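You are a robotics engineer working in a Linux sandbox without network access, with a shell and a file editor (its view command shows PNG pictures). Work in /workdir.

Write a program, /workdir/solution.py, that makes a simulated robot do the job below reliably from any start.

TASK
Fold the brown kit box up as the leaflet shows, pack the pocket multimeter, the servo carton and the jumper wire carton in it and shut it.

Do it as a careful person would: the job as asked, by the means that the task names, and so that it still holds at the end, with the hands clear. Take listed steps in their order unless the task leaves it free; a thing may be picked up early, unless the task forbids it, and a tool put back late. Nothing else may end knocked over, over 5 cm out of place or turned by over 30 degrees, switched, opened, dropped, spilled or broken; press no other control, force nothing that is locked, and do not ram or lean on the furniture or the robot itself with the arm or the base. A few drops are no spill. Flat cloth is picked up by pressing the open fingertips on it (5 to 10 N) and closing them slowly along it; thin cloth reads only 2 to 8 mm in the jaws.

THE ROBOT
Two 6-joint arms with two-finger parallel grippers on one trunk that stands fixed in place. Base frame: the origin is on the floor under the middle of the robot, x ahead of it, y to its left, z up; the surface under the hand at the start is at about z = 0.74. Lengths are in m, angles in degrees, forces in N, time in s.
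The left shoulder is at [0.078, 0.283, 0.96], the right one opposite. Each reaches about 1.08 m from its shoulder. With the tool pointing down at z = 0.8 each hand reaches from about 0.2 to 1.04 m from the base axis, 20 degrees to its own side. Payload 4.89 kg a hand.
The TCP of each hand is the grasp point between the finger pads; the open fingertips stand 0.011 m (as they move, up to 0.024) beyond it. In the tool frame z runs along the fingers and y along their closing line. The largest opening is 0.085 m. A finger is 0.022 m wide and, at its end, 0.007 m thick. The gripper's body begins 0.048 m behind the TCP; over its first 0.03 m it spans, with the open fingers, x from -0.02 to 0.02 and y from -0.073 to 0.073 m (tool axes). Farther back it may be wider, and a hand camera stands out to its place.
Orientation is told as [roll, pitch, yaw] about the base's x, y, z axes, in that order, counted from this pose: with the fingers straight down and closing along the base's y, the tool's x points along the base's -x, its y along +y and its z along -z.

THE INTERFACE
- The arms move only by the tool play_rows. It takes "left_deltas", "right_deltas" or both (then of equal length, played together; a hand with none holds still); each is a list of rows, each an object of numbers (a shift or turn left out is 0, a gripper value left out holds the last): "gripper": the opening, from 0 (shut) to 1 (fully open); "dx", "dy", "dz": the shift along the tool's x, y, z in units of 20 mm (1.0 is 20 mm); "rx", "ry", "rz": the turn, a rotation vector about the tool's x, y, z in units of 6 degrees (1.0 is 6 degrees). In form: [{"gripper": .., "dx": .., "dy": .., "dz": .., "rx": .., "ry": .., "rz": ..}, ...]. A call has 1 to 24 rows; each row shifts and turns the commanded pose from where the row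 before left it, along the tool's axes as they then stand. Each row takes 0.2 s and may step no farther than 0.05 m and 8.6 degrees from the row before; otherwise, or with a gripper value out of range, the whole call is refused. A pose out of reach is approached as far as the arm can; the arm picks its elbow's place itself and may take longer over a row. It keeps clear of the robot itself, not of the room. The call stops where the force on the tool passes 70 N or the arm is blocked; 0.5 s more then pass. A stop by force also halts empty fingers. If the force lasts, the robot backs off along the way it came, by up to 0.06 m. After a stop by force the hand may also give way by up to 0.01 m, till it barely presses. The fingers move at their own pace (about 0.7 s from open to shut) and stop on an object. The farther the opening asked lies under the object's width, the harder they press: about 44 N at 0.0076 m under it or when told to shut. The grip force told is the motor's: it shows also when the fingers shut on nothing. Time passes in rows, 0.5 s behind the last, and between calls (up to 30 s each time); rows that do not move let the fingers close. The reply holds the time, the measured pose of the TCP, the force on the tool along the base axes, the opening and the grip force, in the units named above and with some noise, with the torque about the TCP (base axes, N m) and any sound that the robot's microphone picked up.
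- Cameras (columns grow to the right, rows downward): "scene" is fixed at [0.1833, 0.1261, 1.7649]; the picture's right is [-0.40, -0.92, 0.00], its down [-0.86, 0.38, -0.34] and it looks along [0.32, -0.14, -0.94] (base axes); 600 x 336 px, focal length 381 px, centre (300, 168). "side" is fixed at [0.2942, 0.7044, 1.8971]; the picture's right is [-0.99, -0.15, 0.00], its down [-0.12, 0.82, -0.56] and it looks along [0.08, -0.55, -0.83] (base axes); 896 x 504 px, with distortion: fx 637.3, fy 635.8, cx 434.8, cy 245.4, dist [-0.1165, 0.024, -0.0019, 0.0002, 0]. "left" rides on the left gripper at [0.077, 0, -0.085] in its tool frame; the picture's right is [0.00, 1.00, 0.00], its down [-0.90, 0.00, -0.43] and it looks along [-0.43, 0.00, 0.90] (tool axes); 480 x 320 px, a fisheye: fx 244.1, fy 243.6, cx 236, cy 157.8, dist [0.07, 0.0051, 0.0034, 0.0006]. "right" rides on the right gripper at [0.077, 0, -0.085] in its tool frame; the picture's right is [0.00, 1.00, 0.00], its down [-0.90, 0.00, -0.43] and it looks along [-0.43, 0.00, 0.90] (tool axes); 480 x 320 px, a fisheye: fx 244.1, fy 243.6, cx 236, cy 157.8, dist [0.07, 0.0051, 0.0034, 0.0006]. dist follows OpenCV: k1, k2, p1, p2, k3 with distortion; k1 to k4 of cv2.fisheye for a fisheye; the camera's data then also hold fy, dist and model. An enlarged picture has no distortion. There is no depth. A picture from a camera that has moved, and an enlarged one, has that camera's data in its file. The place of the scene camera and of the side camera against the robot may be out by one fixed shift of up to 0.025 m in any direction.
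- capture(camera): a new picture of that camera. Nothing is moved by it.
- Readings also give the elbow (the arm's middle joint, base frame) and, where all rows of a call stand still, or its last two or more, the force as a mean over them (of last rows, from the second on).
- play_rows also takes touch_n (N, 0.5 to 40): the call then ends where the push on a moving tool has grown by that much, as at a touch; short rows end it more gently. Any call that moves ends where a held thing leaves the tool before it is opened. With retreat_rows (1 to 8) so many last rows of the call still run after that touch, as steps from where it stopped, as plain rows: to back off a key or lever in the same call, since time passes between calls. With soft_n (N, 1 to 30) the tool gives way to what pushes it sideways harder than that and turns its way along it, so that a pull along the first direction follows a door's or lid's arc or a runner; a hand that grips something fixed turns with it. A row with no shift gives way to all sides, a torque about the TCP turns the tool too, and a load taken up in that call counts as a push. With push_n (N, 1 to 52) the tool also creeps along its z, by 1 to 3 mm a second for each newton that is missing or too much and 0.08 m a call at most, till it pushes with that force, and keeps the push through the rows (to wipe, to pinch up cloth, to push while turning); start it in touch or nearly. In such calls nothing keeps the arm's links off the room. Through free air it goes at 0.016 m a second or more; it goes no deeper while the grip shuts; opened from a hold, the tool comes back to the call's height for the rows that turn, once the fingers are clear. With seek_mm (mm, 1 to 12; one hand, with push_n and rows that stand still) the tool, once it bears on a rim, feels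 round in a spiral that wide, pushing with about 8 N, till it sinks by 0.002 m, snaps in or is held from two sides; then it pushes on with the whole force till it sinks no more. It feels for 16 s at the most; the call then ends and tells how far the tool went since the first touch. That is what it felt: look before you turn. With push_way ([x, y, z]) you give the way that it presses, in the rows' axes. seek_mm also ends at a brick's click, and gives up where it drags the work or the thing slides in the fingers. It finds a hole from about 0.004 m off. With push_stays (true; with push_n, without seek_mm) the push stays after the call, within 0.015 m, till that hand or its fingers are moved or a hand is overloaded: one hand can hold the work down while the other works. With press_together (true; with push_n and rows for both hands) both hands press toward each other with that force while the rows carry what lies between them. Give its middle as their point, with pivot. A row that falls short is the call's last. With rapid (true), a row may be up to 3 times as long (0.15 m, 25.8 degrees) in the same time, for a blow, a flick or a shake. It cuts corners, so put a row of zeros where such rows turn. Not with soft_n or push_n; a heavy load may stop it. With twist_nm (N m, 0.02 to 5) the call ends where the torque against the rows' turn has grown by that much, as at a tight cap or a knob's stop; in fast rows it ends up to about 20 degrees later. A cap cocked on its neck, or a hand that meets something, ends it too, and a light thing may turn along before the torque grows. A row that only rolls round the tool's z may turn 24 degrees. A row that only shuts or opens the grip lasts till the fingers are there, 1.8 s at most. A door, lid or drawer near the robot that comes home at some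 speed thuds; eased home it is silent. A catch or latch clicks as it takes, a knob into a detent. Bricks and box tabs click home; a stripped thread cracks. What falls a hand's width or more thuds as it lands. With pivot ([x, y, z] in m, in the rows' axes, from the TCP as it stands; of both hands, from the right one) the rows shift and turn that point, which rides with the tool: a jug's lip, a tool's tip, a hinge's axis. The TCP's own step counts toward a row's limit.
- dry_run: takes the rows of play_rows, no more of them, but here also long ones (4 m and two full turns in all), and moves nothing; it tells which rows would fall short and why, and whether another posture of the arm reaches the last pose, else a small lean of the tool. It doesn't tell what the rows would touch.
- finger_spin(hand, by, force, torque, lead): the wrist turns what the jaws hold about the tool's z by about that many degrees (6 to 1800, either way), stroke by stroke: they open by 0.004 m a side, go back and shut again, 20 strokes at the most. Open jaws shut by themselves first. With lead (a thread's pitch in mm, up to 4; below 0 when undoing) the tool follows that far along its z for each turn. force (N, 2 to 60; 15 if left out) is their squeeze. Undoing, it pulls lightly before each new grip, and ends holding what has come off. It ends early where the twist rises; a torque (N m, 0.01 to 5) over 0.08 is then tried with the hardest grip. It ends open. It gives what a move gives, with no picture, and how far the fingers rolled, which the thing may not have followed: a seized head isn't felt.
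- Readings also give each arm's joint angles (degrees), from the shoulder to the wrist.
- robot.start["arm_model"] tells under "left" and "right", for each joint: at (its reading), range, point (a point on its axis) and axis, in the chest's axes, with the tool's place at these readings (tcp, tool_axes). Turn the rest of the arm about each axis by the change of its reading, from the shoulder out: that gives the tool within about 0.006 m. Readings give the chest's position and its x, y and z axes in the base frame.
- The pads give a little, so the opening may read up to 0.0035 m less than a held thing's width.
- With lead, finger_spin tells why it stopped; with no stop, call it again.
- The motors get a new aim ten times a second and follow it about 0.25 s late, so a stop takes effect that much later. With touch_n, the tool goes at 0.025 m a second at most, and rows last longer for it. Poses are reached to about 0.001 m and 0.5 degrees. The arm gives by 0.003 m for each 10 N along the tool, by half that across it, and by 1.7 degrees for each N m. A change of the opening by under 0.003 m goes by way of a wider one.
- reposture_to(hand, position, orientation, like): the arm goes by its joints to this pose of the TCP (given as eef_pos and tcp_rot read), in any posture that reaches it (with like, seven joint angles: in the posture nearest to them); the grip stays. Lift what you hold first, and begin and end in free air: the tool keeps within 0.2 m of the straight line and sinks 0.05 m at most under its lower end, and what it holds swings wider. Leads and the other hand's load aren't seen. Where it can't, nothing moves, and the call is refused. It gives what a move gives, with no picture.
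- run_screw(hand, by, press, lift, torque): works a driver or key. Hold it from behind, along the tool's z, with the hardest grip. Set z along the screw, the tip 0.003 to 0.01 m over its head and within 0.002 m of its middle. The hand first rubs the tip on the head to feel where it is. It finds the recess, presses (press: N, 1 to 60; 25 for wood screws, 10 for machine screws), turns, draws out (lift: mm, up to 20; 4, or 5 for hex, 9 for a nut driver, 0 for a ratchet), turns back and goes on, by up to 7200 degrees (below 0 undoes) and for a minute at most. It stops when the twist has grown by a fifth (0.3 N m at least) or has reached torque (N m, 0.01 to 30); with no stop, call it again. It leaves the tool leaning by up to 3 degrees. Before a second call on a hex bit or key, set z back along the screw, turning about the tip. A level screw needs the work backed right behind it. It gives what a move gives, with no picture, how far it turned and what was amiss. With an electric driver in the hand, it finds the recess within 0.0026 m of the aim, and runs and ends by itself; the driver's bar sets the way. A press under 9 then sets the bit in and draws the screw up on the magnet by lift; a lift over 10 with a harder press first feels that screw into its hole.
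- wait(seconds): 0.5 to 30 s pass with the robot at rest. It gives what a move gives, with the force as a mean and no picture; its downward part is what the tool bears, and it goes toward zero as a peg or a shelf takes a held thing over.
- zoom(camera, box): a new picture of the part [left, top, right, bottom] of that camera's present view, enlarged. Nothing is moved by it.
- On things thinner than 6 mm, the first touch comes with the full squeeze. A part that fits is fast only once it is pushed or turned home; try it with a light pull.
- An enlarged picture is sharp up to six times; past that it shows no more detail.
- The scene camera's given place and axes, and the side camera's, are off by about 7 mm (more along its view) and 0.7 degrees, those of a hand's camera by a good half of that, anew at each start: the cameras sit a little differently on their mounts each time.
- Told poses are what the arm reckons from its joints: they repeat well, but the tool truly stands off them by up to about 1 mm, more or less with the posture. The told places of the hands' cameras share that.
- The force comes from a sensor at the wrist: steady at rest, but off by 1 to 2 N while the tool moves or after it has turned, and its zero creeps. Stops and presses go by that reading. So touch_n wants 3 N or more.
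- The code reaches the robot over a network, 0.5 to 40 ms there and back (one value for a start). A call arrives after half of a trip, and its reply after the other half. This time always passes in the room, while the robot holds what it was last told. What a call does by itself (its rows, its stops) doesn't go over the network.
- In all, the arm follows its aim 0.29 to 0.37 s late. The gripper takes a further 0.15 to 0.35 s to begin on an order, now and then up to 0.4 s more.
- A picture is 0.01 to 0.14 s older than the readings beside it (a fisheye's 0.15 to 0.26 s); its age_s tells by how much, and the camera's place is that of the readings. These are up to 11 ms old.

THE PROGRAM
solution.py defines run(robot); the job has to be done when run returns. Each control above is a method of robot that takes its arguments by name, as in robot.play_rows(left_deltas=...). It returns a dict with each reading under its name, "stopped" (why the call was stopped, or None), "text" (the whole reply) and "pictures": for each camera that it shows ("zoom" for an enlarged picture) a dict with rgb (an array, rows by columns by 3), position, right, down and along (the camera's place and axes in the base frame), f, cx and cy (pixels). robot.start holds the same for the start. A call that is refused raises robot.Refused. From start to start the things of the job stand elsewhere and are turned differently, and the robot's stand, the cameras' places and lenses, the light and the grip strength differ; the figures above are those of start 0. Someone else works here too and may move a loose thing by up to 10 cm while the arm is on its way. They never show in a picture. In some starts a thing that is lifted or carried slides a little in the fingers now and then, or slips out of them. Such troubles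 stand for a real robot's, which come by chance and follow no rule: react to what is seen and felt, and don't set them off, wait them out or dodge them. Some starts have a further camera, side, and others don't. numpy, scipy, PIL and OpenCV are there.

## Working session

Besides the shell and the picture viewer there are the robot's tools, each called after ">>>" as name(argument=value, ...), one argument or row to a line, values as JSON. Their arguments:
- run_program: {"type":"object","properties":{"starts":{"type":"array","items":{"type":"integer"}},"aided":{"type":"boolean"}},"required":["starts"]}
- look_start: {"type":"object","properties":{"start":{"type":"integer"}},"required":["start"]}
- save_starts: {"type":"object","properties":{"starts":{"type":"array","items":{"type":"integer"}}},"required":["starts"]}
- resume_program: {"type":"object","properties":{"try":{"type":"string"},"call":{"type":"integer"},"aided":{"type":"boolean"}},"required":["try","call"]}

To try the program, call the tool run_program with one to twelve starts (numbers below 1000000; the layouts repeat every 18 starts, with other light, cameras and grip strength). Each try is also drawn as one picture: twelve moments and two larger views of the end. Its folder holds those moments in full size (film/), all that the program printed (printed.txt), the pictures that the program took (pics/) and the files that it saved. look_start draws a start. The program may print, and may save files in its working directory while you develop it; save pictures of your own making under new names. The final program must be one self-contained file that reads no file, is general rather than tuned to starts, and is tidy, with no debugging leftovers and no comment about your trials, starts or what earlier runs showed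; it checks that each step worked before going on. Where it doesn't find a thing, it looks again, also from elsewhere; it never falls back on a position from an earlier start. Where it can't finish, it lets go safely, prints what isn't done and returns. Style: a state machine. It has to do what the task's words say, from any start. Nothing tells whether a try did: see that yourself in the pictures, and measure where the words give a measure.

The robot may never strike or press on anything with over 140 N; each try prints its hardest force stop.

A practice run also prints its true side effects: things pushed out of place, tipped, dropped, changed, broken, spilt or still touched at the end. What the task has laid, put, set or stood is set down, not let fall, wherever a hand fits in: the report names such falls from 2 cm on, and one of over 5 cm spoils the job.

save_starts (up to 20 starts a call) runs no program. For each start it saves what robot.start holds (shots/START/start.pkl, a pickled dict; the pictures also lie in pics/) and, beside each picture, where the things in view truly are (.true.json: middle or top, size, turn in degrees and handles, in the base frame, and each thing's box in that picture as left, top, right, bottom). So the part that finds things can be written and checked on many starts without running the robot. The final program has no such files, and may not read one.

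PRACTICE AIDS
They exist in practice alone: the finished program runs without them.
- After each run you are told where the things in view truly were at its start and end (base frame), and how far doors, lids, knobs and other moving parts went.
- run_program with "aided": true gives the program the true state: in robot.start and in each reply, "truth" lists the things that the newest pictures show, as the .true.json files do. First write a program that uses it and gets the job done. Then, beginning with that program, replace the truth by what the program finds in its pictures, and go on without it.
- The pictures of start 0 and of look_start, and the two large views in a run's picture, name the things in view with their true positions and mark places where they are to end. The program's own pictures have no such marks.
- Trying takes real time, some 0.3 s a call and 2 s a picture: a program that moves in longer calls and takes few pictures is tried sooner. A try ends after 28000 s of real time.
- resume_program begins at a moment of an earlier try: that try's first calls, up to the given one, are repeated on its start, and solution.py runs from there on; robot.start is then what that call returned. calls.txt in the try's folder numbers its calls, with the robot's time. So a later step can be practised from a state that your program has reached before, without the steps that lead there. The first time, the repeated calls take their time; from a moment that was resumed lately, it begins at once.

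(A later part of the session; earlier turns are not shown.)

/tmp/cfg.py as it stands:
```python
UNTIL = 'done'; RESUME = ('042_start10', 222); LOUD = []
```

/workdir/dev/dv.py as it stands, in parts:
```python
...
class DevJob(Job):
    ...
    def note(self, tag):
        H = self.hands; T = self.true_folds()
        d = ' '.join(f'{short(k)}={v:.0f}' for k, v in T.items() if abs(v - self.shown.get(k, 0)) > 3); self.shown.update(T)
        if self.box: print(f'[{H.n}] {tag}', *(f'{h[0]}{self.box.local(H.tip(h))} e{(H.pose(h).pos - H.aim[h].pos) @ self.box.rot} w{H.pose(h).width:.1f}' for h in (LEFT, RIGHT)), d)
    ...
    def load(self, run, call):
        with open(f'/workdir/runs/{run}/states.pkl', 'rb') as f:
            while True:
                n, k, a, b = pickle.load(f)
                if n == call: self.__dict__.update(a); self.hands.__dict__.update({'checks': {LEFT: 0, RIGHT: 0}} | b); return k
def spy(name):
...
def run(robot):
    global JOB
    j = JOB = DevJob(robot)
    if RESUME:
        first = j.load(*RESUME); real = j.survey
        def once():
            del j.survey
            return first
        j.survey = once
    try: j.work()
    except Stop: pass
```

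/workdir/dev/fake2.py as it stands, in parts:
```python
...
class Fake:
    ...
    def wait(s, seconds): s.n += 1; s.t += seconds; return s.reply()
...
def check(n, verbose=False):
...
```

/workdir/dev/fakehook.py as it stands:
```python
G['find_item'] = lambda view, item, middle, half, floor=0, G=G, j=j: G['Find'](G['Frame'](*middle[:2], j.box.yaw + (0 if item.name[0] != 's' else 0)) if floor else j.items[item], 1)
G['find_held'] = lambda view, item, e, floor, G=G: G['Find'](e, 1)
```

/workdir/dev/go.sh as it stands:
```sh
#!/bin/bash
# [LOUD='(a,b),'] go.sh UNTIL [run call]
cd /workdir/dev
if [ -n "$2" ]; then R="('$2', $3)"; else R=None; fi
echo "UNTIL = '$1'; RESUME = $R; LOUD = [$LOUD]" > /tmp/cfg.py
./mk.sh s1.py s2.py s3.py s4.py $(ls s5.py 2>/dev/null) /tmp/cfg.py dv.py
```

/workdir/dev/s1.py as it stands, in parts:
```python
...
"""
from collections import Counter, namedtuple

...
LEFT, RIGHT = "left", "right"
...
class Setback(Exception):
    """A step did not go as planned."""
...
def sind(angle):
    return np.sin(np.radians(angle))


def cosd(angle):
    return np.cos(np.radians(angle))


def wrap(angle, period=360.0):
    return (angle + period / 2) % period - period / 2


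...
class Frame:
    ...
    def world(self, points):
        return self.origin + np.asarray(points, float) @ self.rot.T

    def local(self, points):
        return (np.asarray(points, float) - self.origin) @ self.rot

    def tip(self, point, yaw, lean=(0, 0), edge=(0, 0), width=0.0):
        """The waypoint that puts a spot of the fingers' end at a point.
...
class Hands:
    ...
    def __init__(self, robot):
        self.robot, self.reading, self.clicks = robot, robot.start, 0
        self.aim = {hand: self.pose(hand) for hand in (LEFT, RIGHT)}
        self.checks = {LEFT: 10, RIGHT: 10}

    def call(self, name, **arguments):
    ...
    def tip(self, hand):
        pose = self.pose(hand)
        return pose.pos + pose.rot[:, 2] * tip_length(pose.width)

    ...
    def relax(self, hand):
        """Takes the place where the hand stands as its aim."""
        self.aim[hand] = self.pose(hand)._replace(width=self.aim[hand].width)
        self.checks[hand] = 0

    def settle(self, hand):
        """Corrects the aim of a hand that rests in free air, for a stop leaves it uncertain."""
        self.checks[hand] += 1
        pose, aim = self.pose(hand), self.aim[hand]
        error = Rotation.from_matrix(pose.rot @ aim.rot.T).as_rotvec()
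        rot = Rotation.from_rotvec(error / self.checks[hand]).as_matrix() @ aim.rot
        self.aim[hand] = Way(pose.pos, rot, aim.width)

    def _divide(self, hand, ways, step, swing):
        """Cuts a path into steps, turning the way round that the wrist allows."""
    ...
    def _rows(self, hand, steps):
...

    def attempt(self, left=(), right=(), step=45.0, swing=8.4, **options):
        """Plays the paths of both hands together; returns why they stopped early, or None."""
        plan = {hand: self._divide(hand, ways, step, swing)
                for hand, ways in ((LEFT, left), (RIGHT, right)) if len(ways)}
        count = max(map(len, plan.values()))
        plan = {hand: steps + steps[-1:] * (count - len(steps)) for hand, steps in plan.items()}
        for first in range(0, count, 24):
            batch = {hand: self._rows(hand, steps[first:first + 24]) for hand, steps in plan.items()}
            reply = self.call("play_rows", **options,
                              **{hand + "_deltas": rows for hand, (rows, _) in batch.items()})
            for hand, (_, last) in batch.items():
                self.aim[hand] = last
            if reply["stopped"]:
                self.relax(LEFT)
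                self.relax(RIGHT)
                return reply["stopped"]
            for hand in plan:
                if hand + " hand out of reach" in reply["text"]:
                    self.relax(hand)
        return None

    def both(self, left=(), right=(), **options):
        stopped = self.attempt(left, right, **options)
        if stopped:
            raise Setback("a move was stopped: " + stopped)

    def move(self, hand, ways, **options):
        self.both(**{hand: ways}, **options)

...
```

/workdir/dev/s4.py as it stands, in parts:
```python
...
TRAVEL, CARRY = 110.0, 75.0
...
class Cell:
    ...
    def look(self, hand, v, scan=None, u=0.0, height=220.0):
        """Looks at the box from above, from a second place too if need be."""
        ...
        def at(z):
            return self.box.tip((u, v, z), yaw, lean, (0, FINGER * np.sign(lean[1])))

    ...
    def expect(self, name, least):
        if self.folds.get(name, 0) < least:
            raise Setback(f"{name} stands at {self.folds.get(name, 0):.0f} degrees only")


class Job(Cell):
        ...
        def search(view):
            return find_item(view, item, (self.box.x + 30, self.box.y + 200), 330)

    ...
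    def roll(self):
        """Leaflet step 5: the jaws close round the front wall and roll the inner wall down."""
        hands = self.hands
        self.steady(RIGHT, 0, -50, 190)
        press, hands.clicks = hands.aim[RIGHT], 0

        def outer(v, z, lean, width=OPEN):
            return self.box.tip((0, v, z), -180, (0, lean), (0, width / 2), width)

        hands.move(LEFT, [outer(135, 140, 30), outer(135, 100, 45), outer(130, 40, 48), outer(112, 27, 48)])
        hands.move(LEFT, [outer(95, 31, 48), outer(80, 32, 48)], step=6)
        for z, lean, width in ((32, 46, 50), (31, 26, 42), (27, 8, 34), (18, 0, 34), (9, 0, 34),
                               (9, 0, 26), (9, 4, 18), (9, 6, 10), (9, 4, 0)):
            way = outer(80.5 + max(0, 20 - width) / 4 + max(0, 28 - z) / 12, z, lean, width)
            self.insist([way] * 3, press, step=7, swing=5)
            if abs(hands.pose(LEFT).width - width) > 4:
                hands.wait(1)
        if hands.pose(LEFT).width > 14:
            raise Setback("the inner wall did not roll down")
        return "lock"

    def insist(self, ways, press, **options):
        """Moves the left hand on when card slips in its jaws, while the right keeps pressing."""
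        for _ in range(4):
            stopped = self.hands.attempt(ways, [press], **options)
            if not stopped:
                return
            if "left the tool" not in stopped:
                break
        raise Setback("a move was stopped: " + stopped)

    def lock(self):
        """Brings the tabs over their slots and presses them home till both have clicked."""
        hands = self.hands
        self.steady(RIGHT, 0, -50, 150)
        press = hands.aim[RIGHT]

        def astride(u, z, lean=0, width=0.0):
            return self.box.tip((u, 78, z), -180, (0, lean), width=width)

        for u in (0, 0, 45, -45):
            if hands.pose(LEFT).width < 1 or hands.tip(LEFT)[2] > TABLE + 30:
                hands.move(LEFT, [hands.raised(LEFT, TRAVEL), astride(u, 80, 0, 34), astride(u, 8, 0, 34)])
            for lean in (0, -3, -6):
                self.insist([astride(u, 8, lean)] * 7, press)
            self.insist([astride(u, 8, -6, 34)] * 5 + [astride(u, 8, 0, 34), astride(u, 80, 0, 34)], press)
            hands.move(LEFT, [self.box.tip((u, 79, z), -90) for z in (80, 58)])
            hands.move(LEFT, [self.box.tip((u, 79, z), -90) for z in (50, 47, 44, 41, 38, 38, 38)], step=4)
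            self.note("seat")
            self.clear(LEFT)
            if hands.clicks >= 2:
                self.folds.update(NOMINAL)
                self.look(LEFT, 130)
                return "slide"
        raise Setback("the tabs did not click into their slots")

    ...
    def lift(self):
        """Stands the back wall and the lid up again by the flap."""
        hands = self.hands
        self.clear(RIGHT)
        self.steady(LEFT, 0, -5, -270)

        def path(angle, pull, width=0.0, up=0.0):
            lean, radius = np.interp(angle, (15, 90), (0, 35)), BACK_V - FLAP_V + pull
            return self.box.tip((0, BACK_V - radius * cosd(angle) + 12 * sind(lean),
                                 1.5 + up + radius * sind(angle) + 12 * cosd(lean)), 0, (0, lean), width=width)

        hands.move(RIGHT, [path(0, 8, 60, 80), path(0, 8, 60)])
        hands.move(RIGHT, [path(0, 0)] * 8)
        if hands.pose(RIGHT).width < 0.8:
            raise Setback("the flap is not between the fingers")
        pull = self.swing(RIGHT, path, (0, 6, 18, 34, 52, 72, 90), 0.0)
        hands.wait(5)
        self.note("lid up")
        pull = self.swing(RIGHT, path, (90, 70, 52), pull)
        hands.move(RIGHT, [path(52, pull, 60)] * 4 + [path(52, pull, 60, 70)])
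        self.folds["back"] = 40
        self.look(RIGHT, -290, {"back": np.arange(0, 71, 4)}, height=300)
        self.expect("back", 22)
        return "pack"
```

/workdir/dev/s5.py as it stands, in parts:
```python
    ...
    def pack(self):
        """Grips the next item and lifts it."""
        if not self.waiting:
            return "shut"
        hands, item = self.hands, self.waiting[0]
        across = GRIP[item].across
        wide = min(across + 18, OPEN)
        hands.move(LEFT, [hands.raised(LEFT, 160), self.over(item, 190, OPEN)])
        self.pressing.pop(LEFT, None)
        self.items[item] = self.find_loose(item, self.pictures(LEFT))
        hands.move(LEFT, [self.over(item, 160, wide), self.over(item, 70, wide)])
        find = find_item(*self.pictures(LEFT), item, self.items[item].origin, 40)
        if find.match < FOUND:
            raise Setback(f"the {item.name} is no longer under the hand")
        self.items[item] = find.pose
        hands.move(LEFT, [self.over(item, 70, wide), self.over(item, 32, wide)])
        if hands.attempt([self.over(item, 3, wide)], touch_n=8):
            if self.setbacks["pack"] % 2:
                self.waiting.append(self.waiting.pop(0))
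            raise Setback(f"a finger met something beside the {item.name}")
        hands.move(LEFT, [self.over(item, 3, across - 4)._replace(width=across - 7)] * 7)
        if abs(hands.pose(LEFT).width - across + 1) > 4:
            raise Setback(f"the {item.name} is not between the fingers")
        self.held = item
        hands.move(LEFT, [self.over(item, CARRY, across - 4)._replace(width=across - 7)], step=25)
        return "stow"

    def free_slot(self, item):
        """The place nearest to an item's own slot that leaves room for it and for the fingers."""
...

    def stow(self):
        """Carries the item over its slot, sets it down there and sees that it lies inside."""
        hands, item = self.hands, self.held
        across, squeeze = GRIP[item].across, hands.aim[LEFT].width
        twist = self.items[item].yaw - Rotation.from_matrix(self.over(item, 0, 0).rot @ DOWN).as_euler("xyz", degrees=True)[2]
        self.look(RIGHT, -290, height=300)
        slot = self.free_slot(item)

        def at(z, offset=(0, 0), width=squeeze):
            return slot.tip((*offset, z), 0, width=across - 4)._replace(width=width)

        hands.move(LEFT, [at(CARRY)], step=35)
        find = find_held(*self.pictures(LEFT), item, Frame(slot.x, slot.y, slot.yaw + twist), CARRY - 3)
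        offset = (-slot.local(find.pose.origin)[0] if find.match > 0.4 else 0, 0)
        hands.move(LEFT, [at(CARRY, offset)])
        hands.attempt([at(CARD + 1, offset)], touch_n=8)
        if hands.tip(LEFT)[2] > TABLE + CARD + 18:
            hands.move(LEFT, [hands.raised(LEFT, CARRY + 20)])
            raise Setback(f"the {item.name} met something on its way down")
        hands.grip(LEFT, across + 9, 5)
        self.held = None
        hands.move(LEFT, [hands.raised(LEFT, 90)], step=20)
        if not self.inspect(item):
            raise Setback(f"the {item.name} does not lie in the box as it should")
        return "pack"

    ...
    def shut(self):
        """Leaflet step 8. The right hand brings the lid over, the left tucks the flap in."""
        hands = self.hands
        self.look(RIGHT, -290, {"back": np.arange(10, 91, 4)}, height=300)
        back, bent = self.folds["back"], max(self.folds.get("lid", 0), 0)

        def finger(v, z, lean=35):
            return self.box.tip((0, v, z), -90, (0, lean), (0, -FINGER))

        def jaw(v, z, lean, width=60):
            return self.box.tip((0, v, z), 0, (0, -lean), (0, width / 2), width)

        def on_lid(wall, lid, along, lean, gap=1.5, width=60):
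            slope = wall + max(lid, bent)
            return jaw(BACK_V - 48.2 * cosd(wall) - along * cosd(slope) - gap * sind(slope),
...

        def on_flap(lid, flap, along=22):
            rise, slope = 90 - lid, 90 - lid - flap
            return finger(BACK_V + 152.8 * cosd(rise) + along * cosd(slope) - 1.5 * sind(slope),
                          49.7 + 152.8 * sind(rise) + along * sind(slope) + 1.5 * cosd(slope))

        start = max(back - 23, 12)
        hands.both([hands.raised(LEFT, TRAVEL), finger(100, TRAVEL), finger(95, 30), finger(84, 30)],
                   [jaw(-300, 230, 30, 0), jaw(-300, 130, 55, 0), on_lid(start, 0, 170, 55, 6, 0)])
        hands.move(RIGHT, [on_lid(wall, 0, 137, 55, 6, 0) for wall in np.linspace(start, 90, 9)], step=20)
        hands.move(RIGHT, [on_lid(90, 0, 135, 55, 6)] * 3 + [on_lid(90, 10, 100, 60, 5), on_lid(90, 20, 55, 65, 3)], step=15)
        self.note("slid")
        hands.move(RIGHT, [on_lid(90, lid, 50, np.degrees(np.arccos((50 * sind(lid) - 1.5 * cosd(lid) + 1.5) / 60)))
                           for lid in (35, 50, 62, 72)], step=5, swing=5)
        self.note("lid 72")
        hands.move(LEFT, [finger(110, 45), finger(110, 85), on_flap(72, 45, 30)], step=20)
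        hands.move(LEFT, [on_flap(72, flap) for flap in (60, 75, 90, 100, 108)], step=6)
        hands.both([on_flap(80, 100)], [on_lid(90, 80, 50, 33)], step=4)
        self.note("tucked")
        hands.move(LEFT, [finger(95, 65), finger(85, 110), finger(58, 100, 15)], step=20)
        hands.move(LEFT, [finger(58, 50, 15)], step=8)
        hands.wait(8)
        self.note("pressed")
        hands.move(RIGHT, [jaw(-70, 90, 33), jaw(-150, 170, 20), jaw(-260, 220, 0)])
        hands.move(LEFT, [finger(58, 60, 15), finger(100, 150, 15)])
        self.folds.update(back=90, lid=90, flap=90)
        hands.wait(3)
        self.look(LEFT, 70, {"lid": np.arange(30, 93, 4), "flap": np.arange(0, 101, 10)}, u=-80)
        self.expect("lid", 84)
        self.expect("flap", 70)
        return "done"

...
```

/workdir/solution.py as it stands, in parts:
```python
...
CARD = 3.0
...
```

>>> resume_program(
  try="042_start10",
  call=222,
  aided=true,
)

```text
start 10: the program ran to its end; ended at 661 s after 128 calls; force stops 0; side effects: none; picture: runs/043_start10/film.png
truly, at the start (base frame, m): brown kit box middle [0.393, -0.267, 0.741], turned 168.0 degrees; pocket multimeter middle [0.377, 0.057, 0.748], turned -162.0 degrees; brown kit box inside top [0.392, -0.269, 0.743], turned 168.0 degrees; servo carton middle [0.535, -0.007, 0.75], turned 76.0 degrees; jumper wire carton middle [0.472, 0.096, 0.748], turned -63.0 degrees; box leaflet middle [0.694, -0.237, 0.873], turned -90.0 degrees; brown kit box left side middle [0.515, -0.294, 0.741], turned to 0.0 degrees (shut 90.0, open 0.0); brown kit box left back ear middle [0.493, -0.397, 0.741], turned to 0.0 degrees (shut 90.0, open 0.0); brown kit box back wall middle [0.37, -0.37, 0.741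], turned to -0.0 degrees (shut 90.0, open 0.0); brown kit box left front ear middle [0.538, -0.189, 0.741], turned to -0.0 degrees (shut 90.0, open 0.0); brown kit box left lid wing middle [0.461, -0.496, 0.741], turned to 0.0 degrees (shut 90.0, open 0.0); yellow patch plug middle [0.399, 0.178, 0.746], turned -90.0 degrees; brown kit box front wall middle [0.415, -0.164, 0.741], turned to -0.0 degrees (shut 90.0, open 0.0); brown kit box wall top middle [0.421, -0.137, 0.741], turned to -0.0 degrees (shut 90.0, open 0.0); brown kit box lid middle [0.348, -0.469, 0.741], turned to 0.0 degrees (shut 90.0, open 0.0); brown kit box inner wall middle [0.427, -0.111, 0.741], turned to -0.0 degrees (shut 90.0, open 0.0)
truly, at the end (base frame, m): brown kit box middle [0.411, -0.167, 0.741], turned 179.0 degrees; pocket multimeter middle [0.367, -0.184, 0.751], turned 180.0 degrees; brown kit box inside top [0.411, -0.169, 0.743], turned 179.0 degrees; servo carton middle [0.452, -0.127, 0.753], turned -1.0 degrees; brown kit box wall top middle [0.412, -0.088, 0.79], turned to 87.0 degrees (shut 90.0, open 0.0); brown kit box lid middle [0.411, -0.174, 0.791], turned to 91.8 degrees (shut 90.0, open 0.0); brown kit box right lid wing middle [0.315, -0.17, 0.772], turned to 93.2 degrees (shut 90.0, open 0.0); brown kit box lid flap middle [0.412, -0.097, 0.772], turned to 87.6 degrees (shut 90.0, open 0.0); brown kit box right side middle [0.31, -0.166, 0.766], turned to 89.7 degrees (shut 90.0, open 0.0); brown kit box inner wall middle [0.412, -0.092, 0.766], turned to 92.1 degrees (shut 90.0, open 0.0); brown kit box front wall middle [0.412, -0.085, 0.766], turned to 89.4 degrees (shut 90.0, open 0.0); brown kit box right back ear middle [0.336, -0.245, 0.766], turned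 to 89.4 degrees (shut 90.0, open 0.0); brown kit box back wall middle [0.411, -0.25, 0.766], turned to 87.3 degrees (shut 90.0, open 0.0); brown kit box left lid wing middle [0.508, -0.172, 0.772], turned to 92.3 degrees (shut 90.0, open 0.0); brown kit box left side middle [0.513, -0.168, 0.766], turned to 89.6 degrees (shut 90.0, open 0.0); brown kit box left back ear middle [0.485, -0.246, 0.766], turned to 89.4 degrees (shut 90.0, open 0.0)
truly, parts that move: brown kit box left side turns from 90 (shut) to 0 (open) degrees: 0 at the start, 0 to 89.7 on the way, 89.6 at the end; brown kit box left back ear turns from 90 (shut) to 0 (open) degrees: 0 at the start, 0 to 90.1 on the way, 89.4 at the end; brown kit box back wall turns from 90 (shut) to 0 (open) degrees: -0 at the start, -0 to 90.6 on the way, 87.3 at the end; brown kit box left front ear turns from 90 (shut) to 0 (open) degrees: -0 at the start, -0 to -0 on the way, -0 at the end; brown kit box left lid wing turns from 90 (shut) to 0 (open) degrees: 0 at the start, 0 to 93.6 on the way, 92.3 at the end; brown kit box front wall turns from 90 (shut) to 0 (open) degrees: -0 at the start, -0 to 90.1 on the way, 89.4 at the end; brown kit box wall top turns from 90 (shut) to 0 (open) degrees: -0 at the start, -0 to 87.1 on the way, 87 at the end; brown kit box lid turns from 90 (shut) to 0 (open) degrees: 0 at the start, -1.8 to 91.9 on the way, 91.8 at the end
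t=544.6
[290] r box 411,-165,-0.4 m0.93 err [-0.7 -3.5] 0.4 
[293] find_held servo  [41.7 32.5] -0 m0.71 err [-1.6  2.2] z72 0.8
   NOTE 295 ["stopped in row 2 (left hand): the force on the tool changed by as much as was asked; the commanded pose now lies on the row's line, as far along as the tool got"]
[300] l box 411,-170,-0.4 m0.96 err [-1.   1.4] 0.4 
[300] find_item servo  [41.3 39.3] -0 m0.77 err [-1.6  2.3] z2 0.6
== pack call=300 t=561.2
== shut call=300 t=561.2
[303] r box 411,-166,-0.4 m0.97 err [-0.6 -3.4] 0.4 back=37/38
[306] slid l[ 0.3 93.7 24.1] e[0.3 0.7 0.4] w0.0 r[  0.7 -79.9  75.4] e[ 0.8 -1.6  0.1] w60.5 lid=15 back=91
[307] lid 72 l[ 0.2 93.8 24.1] e[0.2 0.8 0.4] w0.0 r[  1.2 -60.4  49.9] e[ 1.1 -1.6  0.8] w60.5 lid=68
[310] tucked l[ 0.5 80.5 52.3] e[0.4 1.1 4.3] w0.0 r[  2.1 -60.   47.9] e[ 2.  -2.3  3.9] w61.9 flap=101
[313] pressed l[ 0.8 69.2 53. ] e[0.7 0.6 5.8] w0.0 r[  1.2 -59.9  44.4] e[ 1.1 -1.9  0.4] w62.5 flap=111 back=86
   NOTE 314 ['stopped in row 3 (right hand): the held thing left the tool; the commanded pose is now the measured one']
[314] setback l[-0.2 68.3 53.8] e[0. 0. 0.] w0.0 r[  0.4 -72.9  56.7] e[0. 0. 0.] w76.3 flap=78 lid=59
shut: a move was stopped: stopped in row 3 (right hand): the held thing left the tool; the commanded pose is now the measured one
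== recover call=314 t=597.8
[320] r box 411,-170,-0.1 m0.63 err [0.  7.6] 0.1 back=72 lid=11/42 flap=60/65
== shut call=320 t=606.3
[323] r box 410,-170,1.0 m0.53 err [1.4 7.9] -1.0 back=70 lid=15/42
[326] r box 413,-169,0.2 m0.40 err [-2.5  7.1] -0.2 back=76 lid=13/42
[326] setback l[  0.6 104.4 199.8] e[ 0.3  0.4 -0.2] w0.0 r[  -0.2 -324.3  370.1] e[0. 0. 0.] w0.0 
shut: the box is not to be seen as expected
== recover call=326 t=612.4
[331] r box 411,-168,-0.2 m0.55 err [-0.4  5.8] 0.2 back=67 lid=19/42 flap=60/65
== shut call=331 t=617.3
[334] r box 411,-168,-0.5 m0.62 err [-0.4  5.8] 0.5 back=65 lid=23/42
[337] slid l[ 0.4 93.8 23.3] e[ 0.3  0.8 -0.3] w0.0 r[  0.1 -77.1  75.6] e[ 0.1 -1.2  1.1] w62.5 lid=51 back=73
[338] lid 72 l[ 0.4 93.8 23.2] e[ 0.3  0.8 -0.4] w0.0 r[  0.9 -59.7  51.7] e[ 0.8 -0.5  2.1] w63.2 back=87 lid=74
[341] tucked l[ 1.  80.2 52.1] e[0.9 0.7 4.1] w0.0 r[  0.7 -60.   46.2] e[ 0.6 -1.8  1.9] w64.1 flap=93 lid=82
[344] pressed l[ 0.8 68.9 53. ] e[0.7 0.2 5.8] w0.0 r[  0.3 -59.2  45.8] e[ 0.2 -0.9  1.5] w64.4 flap=88 lid=92
[350] l box 414,-168,-0.7 m0.97 err [-2.8  1.4] -0.3 lid=90/92 flap=90/88
The box is folded, packed and shut.
```

```bash
cd /workdir/runs/043_start10; head -45 printed.txt | cut -c1-170
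```

```text
== pack call=222 t=454.9
[225] find_item pocket [-34.5 223. ] -162 m0.86 err [ 0.5 -1.2] z-0 0.3
[228] find_item pocket [-34.1 222.7] -162 m0.82 err [ 0.8 -1.6] z-0 0.2
   NOTE 230 ["stopped in row 1 (left hand): the force on the tool changed by as much as was asked; the commanded pose now lies on the row's line, as far along as the tool
[230] setback l[-33.3 222.8  10.2] e[0. 0. 0.] w72.4 r[  -0.6 -290.9  299.3] e[0. 0. 0.] w0.0 
pack: a finger met something beside the pocket multimeter
== recover call=230 t=466.0
== pack call=231 t=468.6
[234] find_item pocket [-114.2  227.8] -160 m0.86 err [-0.  -0.7] z-0 0.1
[237] find_item pocket [-113.2  227.6] -160 m0.83 err [ 0.8 -1.3] z-0 0.1
== stow call=241 t=481.0
[244] r box 411,-165,-0.3 m0.93 err [-0.7 -3.9] 0.3 
[247] find_held pocket [-42.  -22.8] -180 m0.60 err [ 1.6 -1.6] z72 0.3
   NOTE 249 ["stopped in row 2 (left hand): the force on the tool changed by as much as was asked; the commanded pose now lies on the row's line, as far along as the tool
[254] l box 411,-170,-0.4 m0.96 err [-1.3  1.1] 0.4 
[254] find_item pocket [-44.2 -18.8] -180 m0.66 err [ 1.  -1.5] z2 0.0
== pack call=254 t=499.3
[257] find_item jumper [ 60.5 265.7] -63 m0.87 err [-1.5 -1.2] z-0 0.4
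[260] find_item jumper [ 60.6 264.8] -63 m0.88 err [-2.4 -0.8] z-0 0.3
== stow call=264 t=512.7
[267] r box 411,-166,-0.4 m0.98 err [-0.9 -3.2] 0.4 
[270] find_held jumper [ 40.7 -29. ] -0 m0.54 err [-1.4 -0.9] z72 -0.4
   NOTE 272 ["stopped in row 2 (left hand): the force on the tool changed by as much as was asked; the commanded pose now lies on the row's line, as far along as the tool
[277] l box 411,-170,-0.4 m0.92 err [-1.1  1.2] 0.4 
[277] find_item jumper [ 42.7 -27.6] -0 m0.86 err [-1.7  1.1] z2 -0.4
== pack call=277 t=530.7
[280] find_item servo  [123.1 164.6] 76 m0.86 err [-0.6  0.3] z-0 0.3
[283] find_item servo  [123.7 164.7] 76 m0.92 err [-0.8  0.8] z-0 0.0
== stow call=287 t=544.6
[290] r box 411,-165,-0.4 m0.93 err [-0.7 -3.5] 0.4 
[293] find_held servo  [41.7 32.5] -0 m0.71 err [-1.6  2.2] z72 0.8
   NOTE 295 ["stopped in row 2 (left hand): the force on the tool changed by as much as was asked; the commanded pose now lies on the row's line, as far along as the tool
[300] l box 411,-170,-0.4 m0.96 err [-1.   1.4] 0.4 
[300] find_item servo  [41.3 39.3] -0 m0.77 err [-1.6  2.3] z2 0.6
== pack call=300 t=561.2
== shut call=300 t=561.2
[303] r box 411,-166,-0.4 m0.97 err [-0.6 -3.4] 0.4 back=37/38
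[306] slid l[ 0.3 93.7 24.1] e[0.3 0.7 0.4] w0.0 r[  0.7 -79.9  75.4] e[ 0.8 -1.6  0.1] w60.5 lid=15 back=91
[307] lid 72 l[ 0.2 93.8 24.1] e[0.2 0.8 0.4] w0.0 r[  1.2 -60.4  49.9] e[ 1.1 -1.6  0.8] w60.5 lid=68
[310] tucked l[ 0.5 80.5 52.3] e[0.4 1.1 4.3] w0.0 r[  2.1 -60.   47.9] e[ 2.  -2.3  3.9] w61.9 flap=101
[313] pressed l[ 0.8 69.2 53. ] e[0.7 0.6 5.8] w0.0 r[  1.2 -59.9  44.4] e[ 1.1 -1.9  0.4] w62.5 flap=111 back=86
   NOTE 314 ['stopped in row 3 (right hand): the held thing left the tool; the commanded pose is now the measured one']
[314] setback l[-0.2 68.3 53.8] e[0. 0. 0.] w0.0 r[  0.4 -72.9  56.7] e[0. 0. 0.] w76.3 flap=78 lid=59
shut: a move was stopped: stopped in row 3 (right hand): the held thing left the tool; the commanded pose is now the measured one
== recover call=314 t=597.8
```

View /workdir/runs/043_start10/film.png

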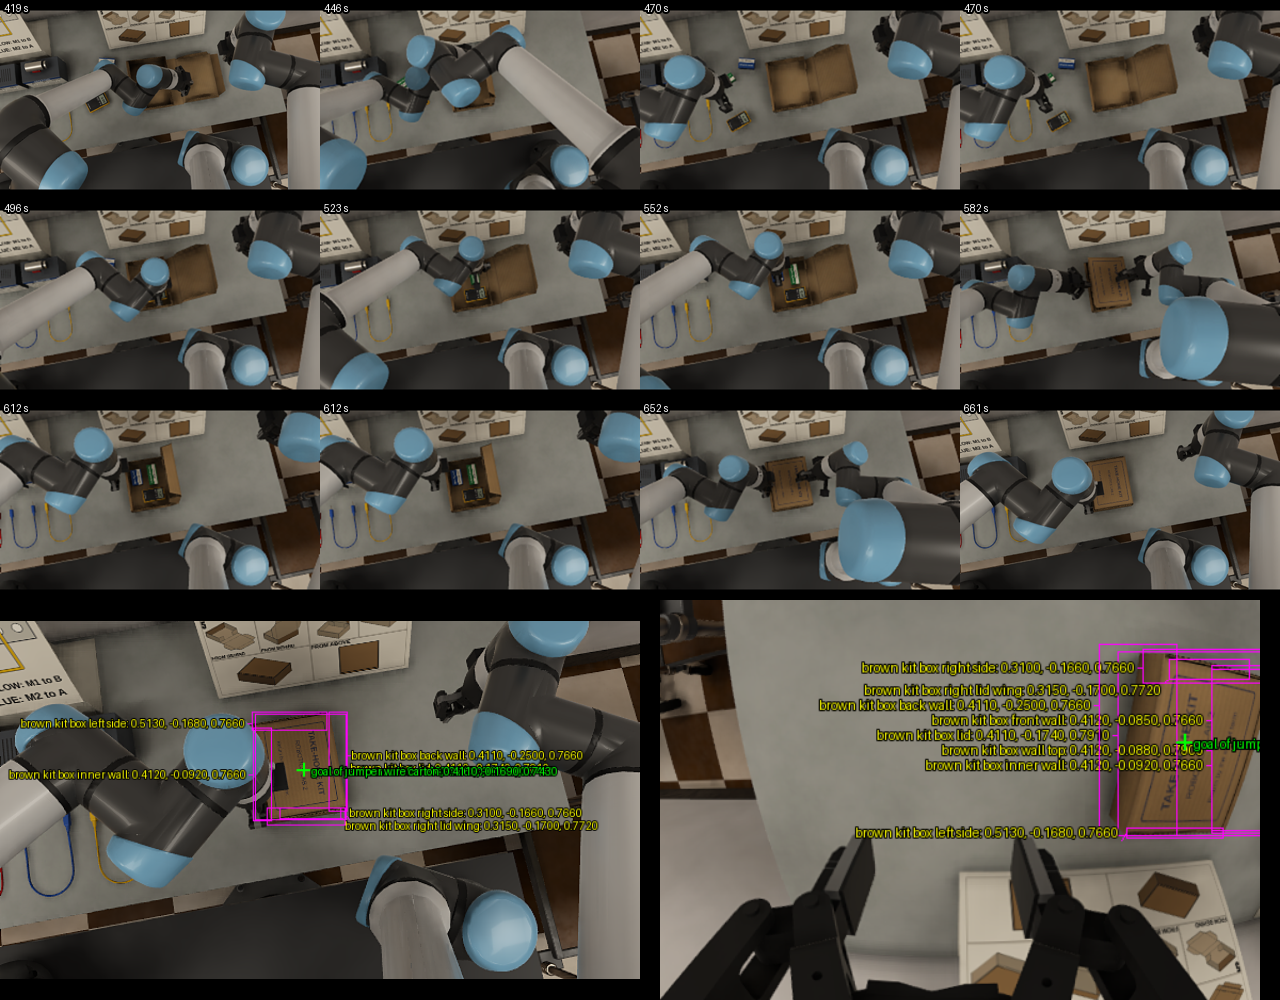

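```bash
cd /workdir/dev; python3 - <<'EOF'
s = open('s1.py').read()
a = s.index("    def attempt(self"); b = s.index("    def both(self")
s = s[:a] + '''    def attempt(self, left=(), right=(), step=45.0, swing=8.4, slips=3, **options):
        """Plays the paths of both hands together; returns why they stopped early, or None.

        Card that slips in the jaws stops a call too; so many times the paths are taken up again.
        """
        plan = {hand: self._divide(hand, ways, step, swing)
                for hand, ways in ((LEFT, left), (RIGHT, right)) if len(ways)}
        count = max(map(len, plan.values()))
        plan = {hand: steps + steps[-1:] * (count - len(steps)) for hand, steps in plan.items()}
        for first in range(0, count, 24):
            batch = {hand: self._rows(hand, steps[first:first + 24]) for hand, steps in plan.items()}
            reply = self.call("play_rows", **options,
                              **{hand + "_deltas": rows for hand, (rows, _) in batch.items()})
            for hand, (_, last) in batch.items():
                self.aim[hand] = last
            if reply["stopped"]:
                row = re.search(r"row (\\d+)", reply["stopped"])
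                done = first + int(row[1]) - 1 if row else first
                rest = {hand: plan[hand][done:] if hand in plan else [aim] for hand, aim in self.aim.items()}
                for hand in self.aim:
                    self.relax(hand)
                if slips and "left the tool" in reply["stopped"]:
                    for hand, aim in self.aim.items():
                        self.aim[hand] = aim._replace(width=np.inf) if hand in plan else aim
                    return self.attempt(**rest, step=step, swing=swing, slips=slips - 1, **options)
                return reply["stopped"]
            for hand in plan:
                if hand + " hand out of reach" in reply["text"]:
                    self.relax(hand)
        return None

''' + s[b:]
s = s.replace("from collections import Counter", "import re\nfrom collections import Counter")
open('s1.py','w').write(s)
EOF
grep -n "width" s1.py | sed -n 1,60p | cut -c1-150
```

```text
20:Way = namedtuple("Way", "pos rot width")
54:def tip_length(width):
56:    return 23.5 + 57.15 * (np.sqrt(1 - (width / 114.3 - 0.1115) ** 2) - 0.9938)
72:    def tip(self, point, yaw, lean=(0, 0), edge=(0, 0), width=0.0):
78:        spot = vec(*edge, 0) @ tool(yaw) + vec(0, 0, tip_length(width))
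79:        return Way(self.world(point) - rot @ spot, rot, width)
104:                   1000 * self.reading[hand + "_width"])
108:        return pose.pos + pose.rot[:, 2] * tip_length(pose.width)
118:        self.aim[hand] = self.pose(hand)._replace(width=self.aim[hand].width)
127:        self.aim[hand] = Way(pose.pos, rot, aim.width)
143:                                 turn("YXZ", start + share * spin) @ DOWN, way.width))
153:            if abs(way.width - last.width) >= 3.2:
154:                row["gripper"] = float(np.clip(way.width / OPEN, 0, 1))
156:                way = way._replace(width=last.width)
184:                        self.aim[hand] = aim._replace(width=np.inf) if hand in plan else aim
200:    def grip(self, hand, width, rows=6):
201:        self.move(hand, [self.aim[hand]._replace(width=width)] * rows)
206:        fingers = [(pose.pos + pose.rot @ vec(0, side * (pose.width / 2 + out), z), radius)
208:                   ((4, tip_length(pose.width) - 8, 15), (6, -12, 17), (12, -30, 22), (14, -50, 28))]
```

```bash
cd /workdir/dev; python3 - <<'EOF'
s = open('s1.py').read()
s = s.replace('''                    for hand, aim in self.aim.items():
                        self.aim[hand] = aim._replace(width=np.inf) if hand in plan else aim
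''', '')
s = s.replace('''        self.checks = {LEFT: 10, RIGHT: 10}
''', '''        self.checks, self.halted = {LEFT: 10, RIGHT: 10}, set()
''')
s = s.replace('''        self.checks[hand] = 0
''', '''        self.checks[hand] = 0
        self.halted.add(hand)
''')
s = s.replace('''            if abs(way.width - last.width) >= 3.2:
''', '''            if abs(way.width - last.width) >= 3.2 or hand in self.halted:
                self.halted.discard(hand)
''')
open('s1.py','w').write(s)

s = open('dv.py').read()
s = s.replace("{'checks': {LEFT: 0, RIGHT: 0}}", "{'checks': {LEFT: 0, RIGHT: 0}, 'halted': set()}")
open('dv.py','w').write(s)

s = open('s4.py').read()
a = s.index("    def insist(self"); b = s.index("    def lock(self):")
s = s[:a] + s[b:]
s = s.replace("        press, hands.clicks = hands.aim[RIGHT], 0\n", "        hands.clicks = 0\n")
s = s.replace("            self.insist([way] * 3, press, step=7, swing=5)\n", "            hands.move(LEFT, [way] * 3, step=7, swing=5)\n")
s = s.replace("        press = hands.aim[RIGHT]\n\n", "\n")
s = s.replace("self.insist([astride(u, 8, lean)] * 7, press)", "hands.move(LEFT, [astride(u, 8, lean)] * 7)")
s = s.replace("self.insist([astride(u, 8, -6, 34)] * 5 + [astride(u, 8, 0, 34), astride(u, 80, 0, 34)], press)", "hands.move(LEFT, [astride(u, 8, -6, 34)] * 5 + [astride(u, 8, 0, 34), astride(u, 80, 0, 34)])")
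s = s.replace('''        self.expect("back", 22)
''', '''        self.expect("back", 22)
        self.look(LEFT, 20, height=170)
''')
open('s4.py','w').write(s)

s = open('s5.py').read()
s = s.replace('''        self.look(RIGHT, -290, height=300)
        slot = self.free_slot(item)
''', '''        self.glance()
        slot = self.free_slot(item)
''')
s = s.replace('''    def stow(self):''', '''    def glance(self, scan=None):
        """Checks from behind the lid that the box has stayed where the nearer look found it."""
        known = self.box
        self.look(RIGHT, -290, scan, height=300)
        if np.linalg.norm(self.box.origin - known.origin) < 9 and abs(wrap(self.box.yaw - known.yaw)) < 3:
            self.box = known

    def stow(self):''')
s = s.replace("across - 7)], step=25)", "across - 7)], step=25, slips=0)")
s = s.replace("hands.move(LEFT, [at(CARRY)], step=35)", "hands.move(LEFT, [at(CARRY)], step=35, slips=0)")
s = s.replace("hands.move(LEFT, [at(CARRY, offset)])", "hands.move(LEFT, [at(CARRY, offset)], slips=0)")
s = s.replace("hands.attempt([at(CARD + 1, offset)], touch_n=8)", "hands.attempt([at(CARD + 1, offset)], slips=0, touch_n=8)")
s = s.replace('''        self.look(RIGHT, -290, {"back": np.arange(10, 91, 4)}, height=300)
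        back, bent''', '''        self.glance()
        back, bent''')
a = s.index('        self.note("slid")'); b = s.index('        self.folds.update(back=90, lid=90, flap=90)')
s = s[:a] + '''        self.folds.update(back=50, lid=45, flap=60)
        hands.move(RIGHT, [astride(lid) for lid in (35, 50, 62, 70)], step=5, swing=5)
        self.note("lid 70")
        hands.move(LEFT, [finger(110, 45), finger(110, 90), on_flap(68, 45, 30)], step=20)
        hands.move(LEFT, [on_flap(68, flap) for flap in (60, 75, 90, 105, 118)], step=6)
        self.note("flap in")
        hands.both([on_flap(lid, flap) for lid, flap in ((71, 117), (74, 114), (76, 111), (78, 108), (78, 108))],
                   [astride(lid) for lid in (74, 78, 81, 84, 87)])
        self.note("tucked")
        hands.move(LEFT, [finger(95, 70, 20), finger(90, 125, 20), finger(55, 120, 15), finger(55, 95, 15)], step=20)
        hands.attempt([finger(55, 50, 15)], touch_n=15)
        if self.box.local(hands.tip(LEFT))[2] > 68:
            raise Setback("the lid does not go down")
        hands.move(LEFT, [finger(55, 50, 15)], step=8)
        hands.wait(8)
        self.note("pressed")
        hands.move(RIGHT, [jaw(-70, 90, 33), jaw(-150, 170, 20), jaw(-260, 220, 0)])
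        hands.move(LEFT, [finger(55, 60, 15), finger(100, 150, 15)])
''' + s[b:]
s = s.replace('''        def on_flap(lid, flap, along=22):''', '''        def astride(lid):
            return on_lid(90, lid, 50, np.degrees(np.arccos((50 * sind(lid) - 1.5 * cosd(lid) + 1.5) / 60)))

        def on_flap(lid, flap, along=22):''')
s = s.replace('''49.7 + 152.8 * sind(rise) + along * sind(slope) + 1.5 * cosd(slope))''', '''49.7 + 152.8 * sind(rise) + along * sind(slope) + 1.5 * cosd(slope), 20)''')
open('s5.py','w').write(s)
EOF
python3 fake2.py 0 10 14 2>&1 | cut -c1-450; LOUD='(304,318)' ./go.sh done 043_start10 300; sed -i 's/if n == call: self/if n == call and k != "pack": self/' ../solution.py
```

```text
Traceback (most recent call last):
  File "/workdir/dev/fake2.py", line 88, in <module>
    for r in P.starmap(check, [(n, '-v' in sys.argv) for n in ns], 1): print(r)
             ~~~~~~~~~^^^^^^^^^^^^^^^^^^^^^^^^^^^^^^^^^^^^^^^^^^^^^^^
multiprocessing.pool.MaybeEncodingError: Error sending result: '<multiprocessing.pool.ExceptionWithTraceback object at 0x7fae61d46f90>'. Reason: 'PicklingError("Can't pickle <class 'Setback'>: attribute lookup Setback on builtins failed")'
```

>>> resume_program(
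  try="043_start10",
  call=300,
  aided=true,
)

```text
start 10: the program ran to its end; ended at 605 s after 20 calls; force stops 0; side effects: none; picture: runs/044_start10/film.png
truly, at the start (base frame, m): brown kit box middle [0.393, -0.267, 0.741], turned 168.0 degrees; pocket multimeter middle [0.377, 0.057, 0.748], turned -162.0 degrees; brown kit box inside top [0.392, -0.269, 0.743], turned 168.0 degrees; servo carton middle [0.535, -0.007, 0.75], turned 76.0 degrees; jumper wire carton middle [0.472, 0.096, 0.748], turned -63.0 degrees; box leaflet middle [0.694, -0.237, 0.873], turned -90.0 degrees; brown kit box left side middle [0.515, -0.294, 0.741], turned to 0.0 degrees (shut 90.0, open 0.0); brown kit box left back ear middle [0.493, -0.397, 0.741], turned to 0.0 degrees (shut 90.0, open 0.0); brown kit box back wall middle [0.37, -0.37, 0.741], turned to -0.0 degrees (shut 90.0, open 0.0); brown kit box left front ear middle [0.538, -0.189, 0.741], turned to -0.0 degrees (shut 90.0, open 0.0); brown kit box left lid wing middle [0.461, -0.496, 0.741], turned to 0.0 degrees (shut 90.0, open 0.0); yellow patch plug middle [0.399, 0.178, 0.746], turned -90.0 degrees; brown kit box front wall middle [0.415, -0.164, 0.741], turned to -0.0 degrees (shut 90.0, open 0.0); brown kit box wall top middle [0.421, -0.137, 0.741], turned to -0.0 degrees (shut 90.0, open 0.0); brown kit box lid middle [0.348, -0.469, 0.741], turned to 0.0 degrees (shut 90.0, open 0.0); brown kit box inner wall middle [0.427, -0.111, 0.741], turned to -0.0 degrees (shut 90.0, open 0.0)
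truly, at the end (base frame, m): brown kit box middle [0.41, -0.168, 0.741], turned 180.0 degrees; pocket multimeter middle [0.366, -0.186, 0.751], turned 180.0 degrees; brown kit box inside top [0.41, -0.17, 0.743], turned 180.0 degrees; servo carton middle [0.45, -0.13, 0.753], turned 0.0 degrees; jumper wire carton middle [0.452, -0.195, 0.751], turned -1.0 degrees; brown kit box wall top middle [0.411, -0.089, 0.79], turned to 86.5 degrees (shut 90.0, open 0.0); brown kit box lid middle [0.41, -0.175, 0.79], turned to 92.2 degrees (shut 90.0, open 0.0); brown kit box right lid wing middle [0.314, -0.171, 0.772], turned to 93.5 degrees (shut 90.0, open 0.0); brown kit box lid flap middle [0.411, -0.098, 0.771], turned to 87.3 degrees (shut 90.0, open 0.0); brown kit box right side middle [0.309, -0.167, 0.766], turned to 89.8 degrees (shut 90.0, open 0.0); brown kit box inner wall middle [0.411, -0.093, 0.766], turned to 92.7 degrees (shut 90.0, open 0.0); brown kit box front wall middle [0.411, -0.086, 0.766], turned to 89.4 degrees (shut 90.0, open 0.0); brown kit box right back ear middle [0.335, -0.246, 0.766], turned to 89.4 degrees (shut 90.0, open 0.0); brown kit box back wall middle [0.41, -0.251, 0.766], turned to 87.3 degrees (shut 90.0, open 0.0); brown kit box left lid wing middle [0.506, -0.173, 0.772], turned to 92.6 degrees (shut 90.0, open 0.0); brown kit box left side middle [0.512, -0.169, 0.766], turned to 89.6 degrees (shut 90.0, open 0.0)
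truly, parts that move: brown kit box left side turns from 90 (shut) to 0 (open) degrees: 0 at the start, 0 to 89.6 on the way, 89.6 at the end; brown kit box left back ear turns from 90 (shut) to 0 (open) degrees: 0 at the start, 0 to 90.1 on the way, 89.4 at the end; brown kit box back wall turns from 90 (shut) to 0 (open) degrees: -0 at the start, -0 to 90.6 on the way, 87.3 at the end; brown kit box left front ear turns from 90 (shut) to 0 (open) degrees: -0 at the start, -0 to -0 on the way, -0 at the end; brown kit box left lid wing turns from 90 (shut) to 0 (open) degrees: 0 at the start, 0 to 93.6 on the way, 92.6 at the end; brown kit box front wall turns from 90 (shut) to 0 (open) degrees: -0 at the start, -0 to 89.4 on the way, 89.4 at the end; brown kit box wall top turns from 90 (shut) to 0 (open) degrees: -0 at the start, -0 to 86.6 on the way, 86.5 at the end; brown kit box lid turns from 90 (shut) to 0 (open) degrees: 0 at the start, -0.2 to 92.2 on the way, 92.2 at the end
== shut call=300 t=561.2
[303] r box 411,-166,-0.4 m0.93 err [-0.6 -3.5] 0.4 
    304 l[ 0.5 93.5 29.9] e[0.3 0.5 6.2] F[-1.  0.  0.] w0.0 r[   0.8 -294.7   48.9] e[ 0.9 -0.3 -0.6] F[ 0. -1.  1.] w0.0
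    305 r[  0.3 -88.3 186.7] e[ 0.4 -0.8  0. ] F[ 1. -1.  0.] w0.0
    306 r[  1.  -79.2  75.8] e[ 1.  -0.9  0.5] F[ 2. -3.  4.] w60.5
    307 r[  0.9 -59.7  51. ] e[ 0.8 -0.6  0.7] F[ 1. -1.  3.] w60.5
[307] lid 70 l[ 0.5 93.9 29.9] e[0.3 0.8 6.3] w0.0 r[  0.9 -59.7  51. ] e[ 0.8 -0.6  0.7] w60.5 back=90 lid=67
    308 l[ 0.3 99.  98.9] e[0.1 0.2 6.1] F[-1. -0. -0.] w0.0
    309 l[ 0.9 71.7 87.1] e[0.7 2.  6. ] F[-1.  6.  1.] w0.0
[309] flap in l[ 0.9 71.7 87.1] e[0.7 2.  6. ] w0.0 r[  0.9 -60.3  51.8] e[ 0.8 -1.1  1.2] w61.6 flap=100 back=85 lid=72
    310 l[ 0.4 79.5 60.4] e[0.2 1.9 4.7] F[-1.  6.  0.] w0.0 r[  1.  -58.9  42.9] e[ 0.9 -1.5  4. ] F[-0. -3. 12.] w62.5
[310] tucked l[ 0.4 79.5 60.4] e[0.2 1.9 4.7] w0.0 r[  1.  -58.9  42.9] e[ 0.9 -1.5  4. ] w62.5 flap=95 lid=83
    311 l[ 0.6 66.1 98.3] e[0.5 0.4 6.1] F[-1. -0.  1.] w0.0
    312 l[ 0.7 66.2 53.1] e[0.6 0.5 5.9] F[ 1. -0.  1.] w0.0
    313 l[ 0.6 66.2 53.1] e[0.5 0.5 5.9] F[ 1. -0.  0.] w0.0
[314] pressed l[ 0.6 66.2 53.1] e[0.5 0.5 5.9] w0.0 r[  0.7 -57.8  38.4] e[ 0.7 -0.5  0.2] w59.9 flap=87 lid=92
    315 r[   0.5 -290.7  220.6] e[ 0.4 -0.8  0.7] F[-0.  0. -0.] w59.9
    316 l[  0.1 111.3 153.2] e[0.  0.7 6. ] F[-0. -1. -1.] w0.0
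    318 l[-81.   70.2 225.8] e[-1.2  0.3  5.8] F[ 0.  0. -1.] w0.0
[320] l box 412,-169,-0.3 m0.99 err [-2.1  1.3] 0.3 lid=90/92 flap=70/87
The box is folded, packed and shut.
```

```bash
cd /workdir/dev; python3 - <<'EOF'
s = open('s5.py').read()
s = s.replace("def on_flap(lid, flap, along=22):", "def on_flap(lid, flap, along=28):")
s = s.replace("[on_flap(lid, flap) for lid, flap in ((71, 117), (74, 114), (76, 111), (78, 108), (78, 108))]",
              "[on_flap(*spot) for spot in ((71, 118), (74, 116), (76, 112, 26), (78, 108, 22), (78, 108, 22))]")
s = s.replace('"flap": np.arange(0, 101, 10)}, u=-80)', '"flap": (0, 20, 40, 90)}, u=-80)').replace('self.expect("flap", 70)', 'self.expect("flap", 60)')
open('s5.py','w').write(s)
s = open('dv.py').read()
s = s.replace("                if n == call: self.__dict__", "                if n == call and not (k == 'pack' and not a['waiting']): self.__dict__")
s = s.replace("real = j.survey\n", "j.hands.wait(0.5)\n        for h in (LEFT, RIGHT):\n            if j.hands.tip(h)[2] > 840: j.hands.settle(h)\n")
open('dv.py','w').write(s)
EOF
python3 -c "
import fake2
print(fake2.check(0))" 2>&1 | tail -5
```

```text
    f.step = state; state = getattr(j, state)()
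                            ~~~~~~~~~~~~~~~~~^^
  File "all", line 1202, in stow
  File "all", line 1187, in free_slot
Setback: there is no room for the jumper wire carton
```

```bash
cd /workdir/dev; cat > fakehook.py <<'EOF'
G['find_item'] = lambda view, item, middle, half, floor=0, G=G, j=j: G['Find'](G['Frame'](*j.box.world((*G['GRIP'][item].slot[:2], 0))[:2], j.box.yaw) if floor else j.items[item], 1)
G['find_held'] = lambda view, item, e, floor, G=G: G['Find'](e, 1)
EOF
python3 fake2.py 0 3 8 10 14 15 2>&1 | cut -c1-450; ./go.sh done
```

```text
0 (426,-130,-30) t=510 calls=269 pics=48
3 (378,-211,-99) t=502 calls=263 pics=47
8 (475,-130,-30) t=498 calls=263 pics=47 | pack: leaf=14(lbox l[231,187,-9 y-55] r[0,-290,300 y90]@233)
10 (397,-259,-167) t=497 calls=263 pics=47 | ears: gap=25(w2-upper l[-101,-92,48 y-92] r[51,-179,-8 y88]@49) | wings: gap=24(w2-upper l[-154,-190,24 y-180] r[60,-205,-10 y90]@142)
14 (352,-172,-35) t=497 calls=263 pics=47
15 (475,-218,-97) t=498 calls=263 pics=47
```

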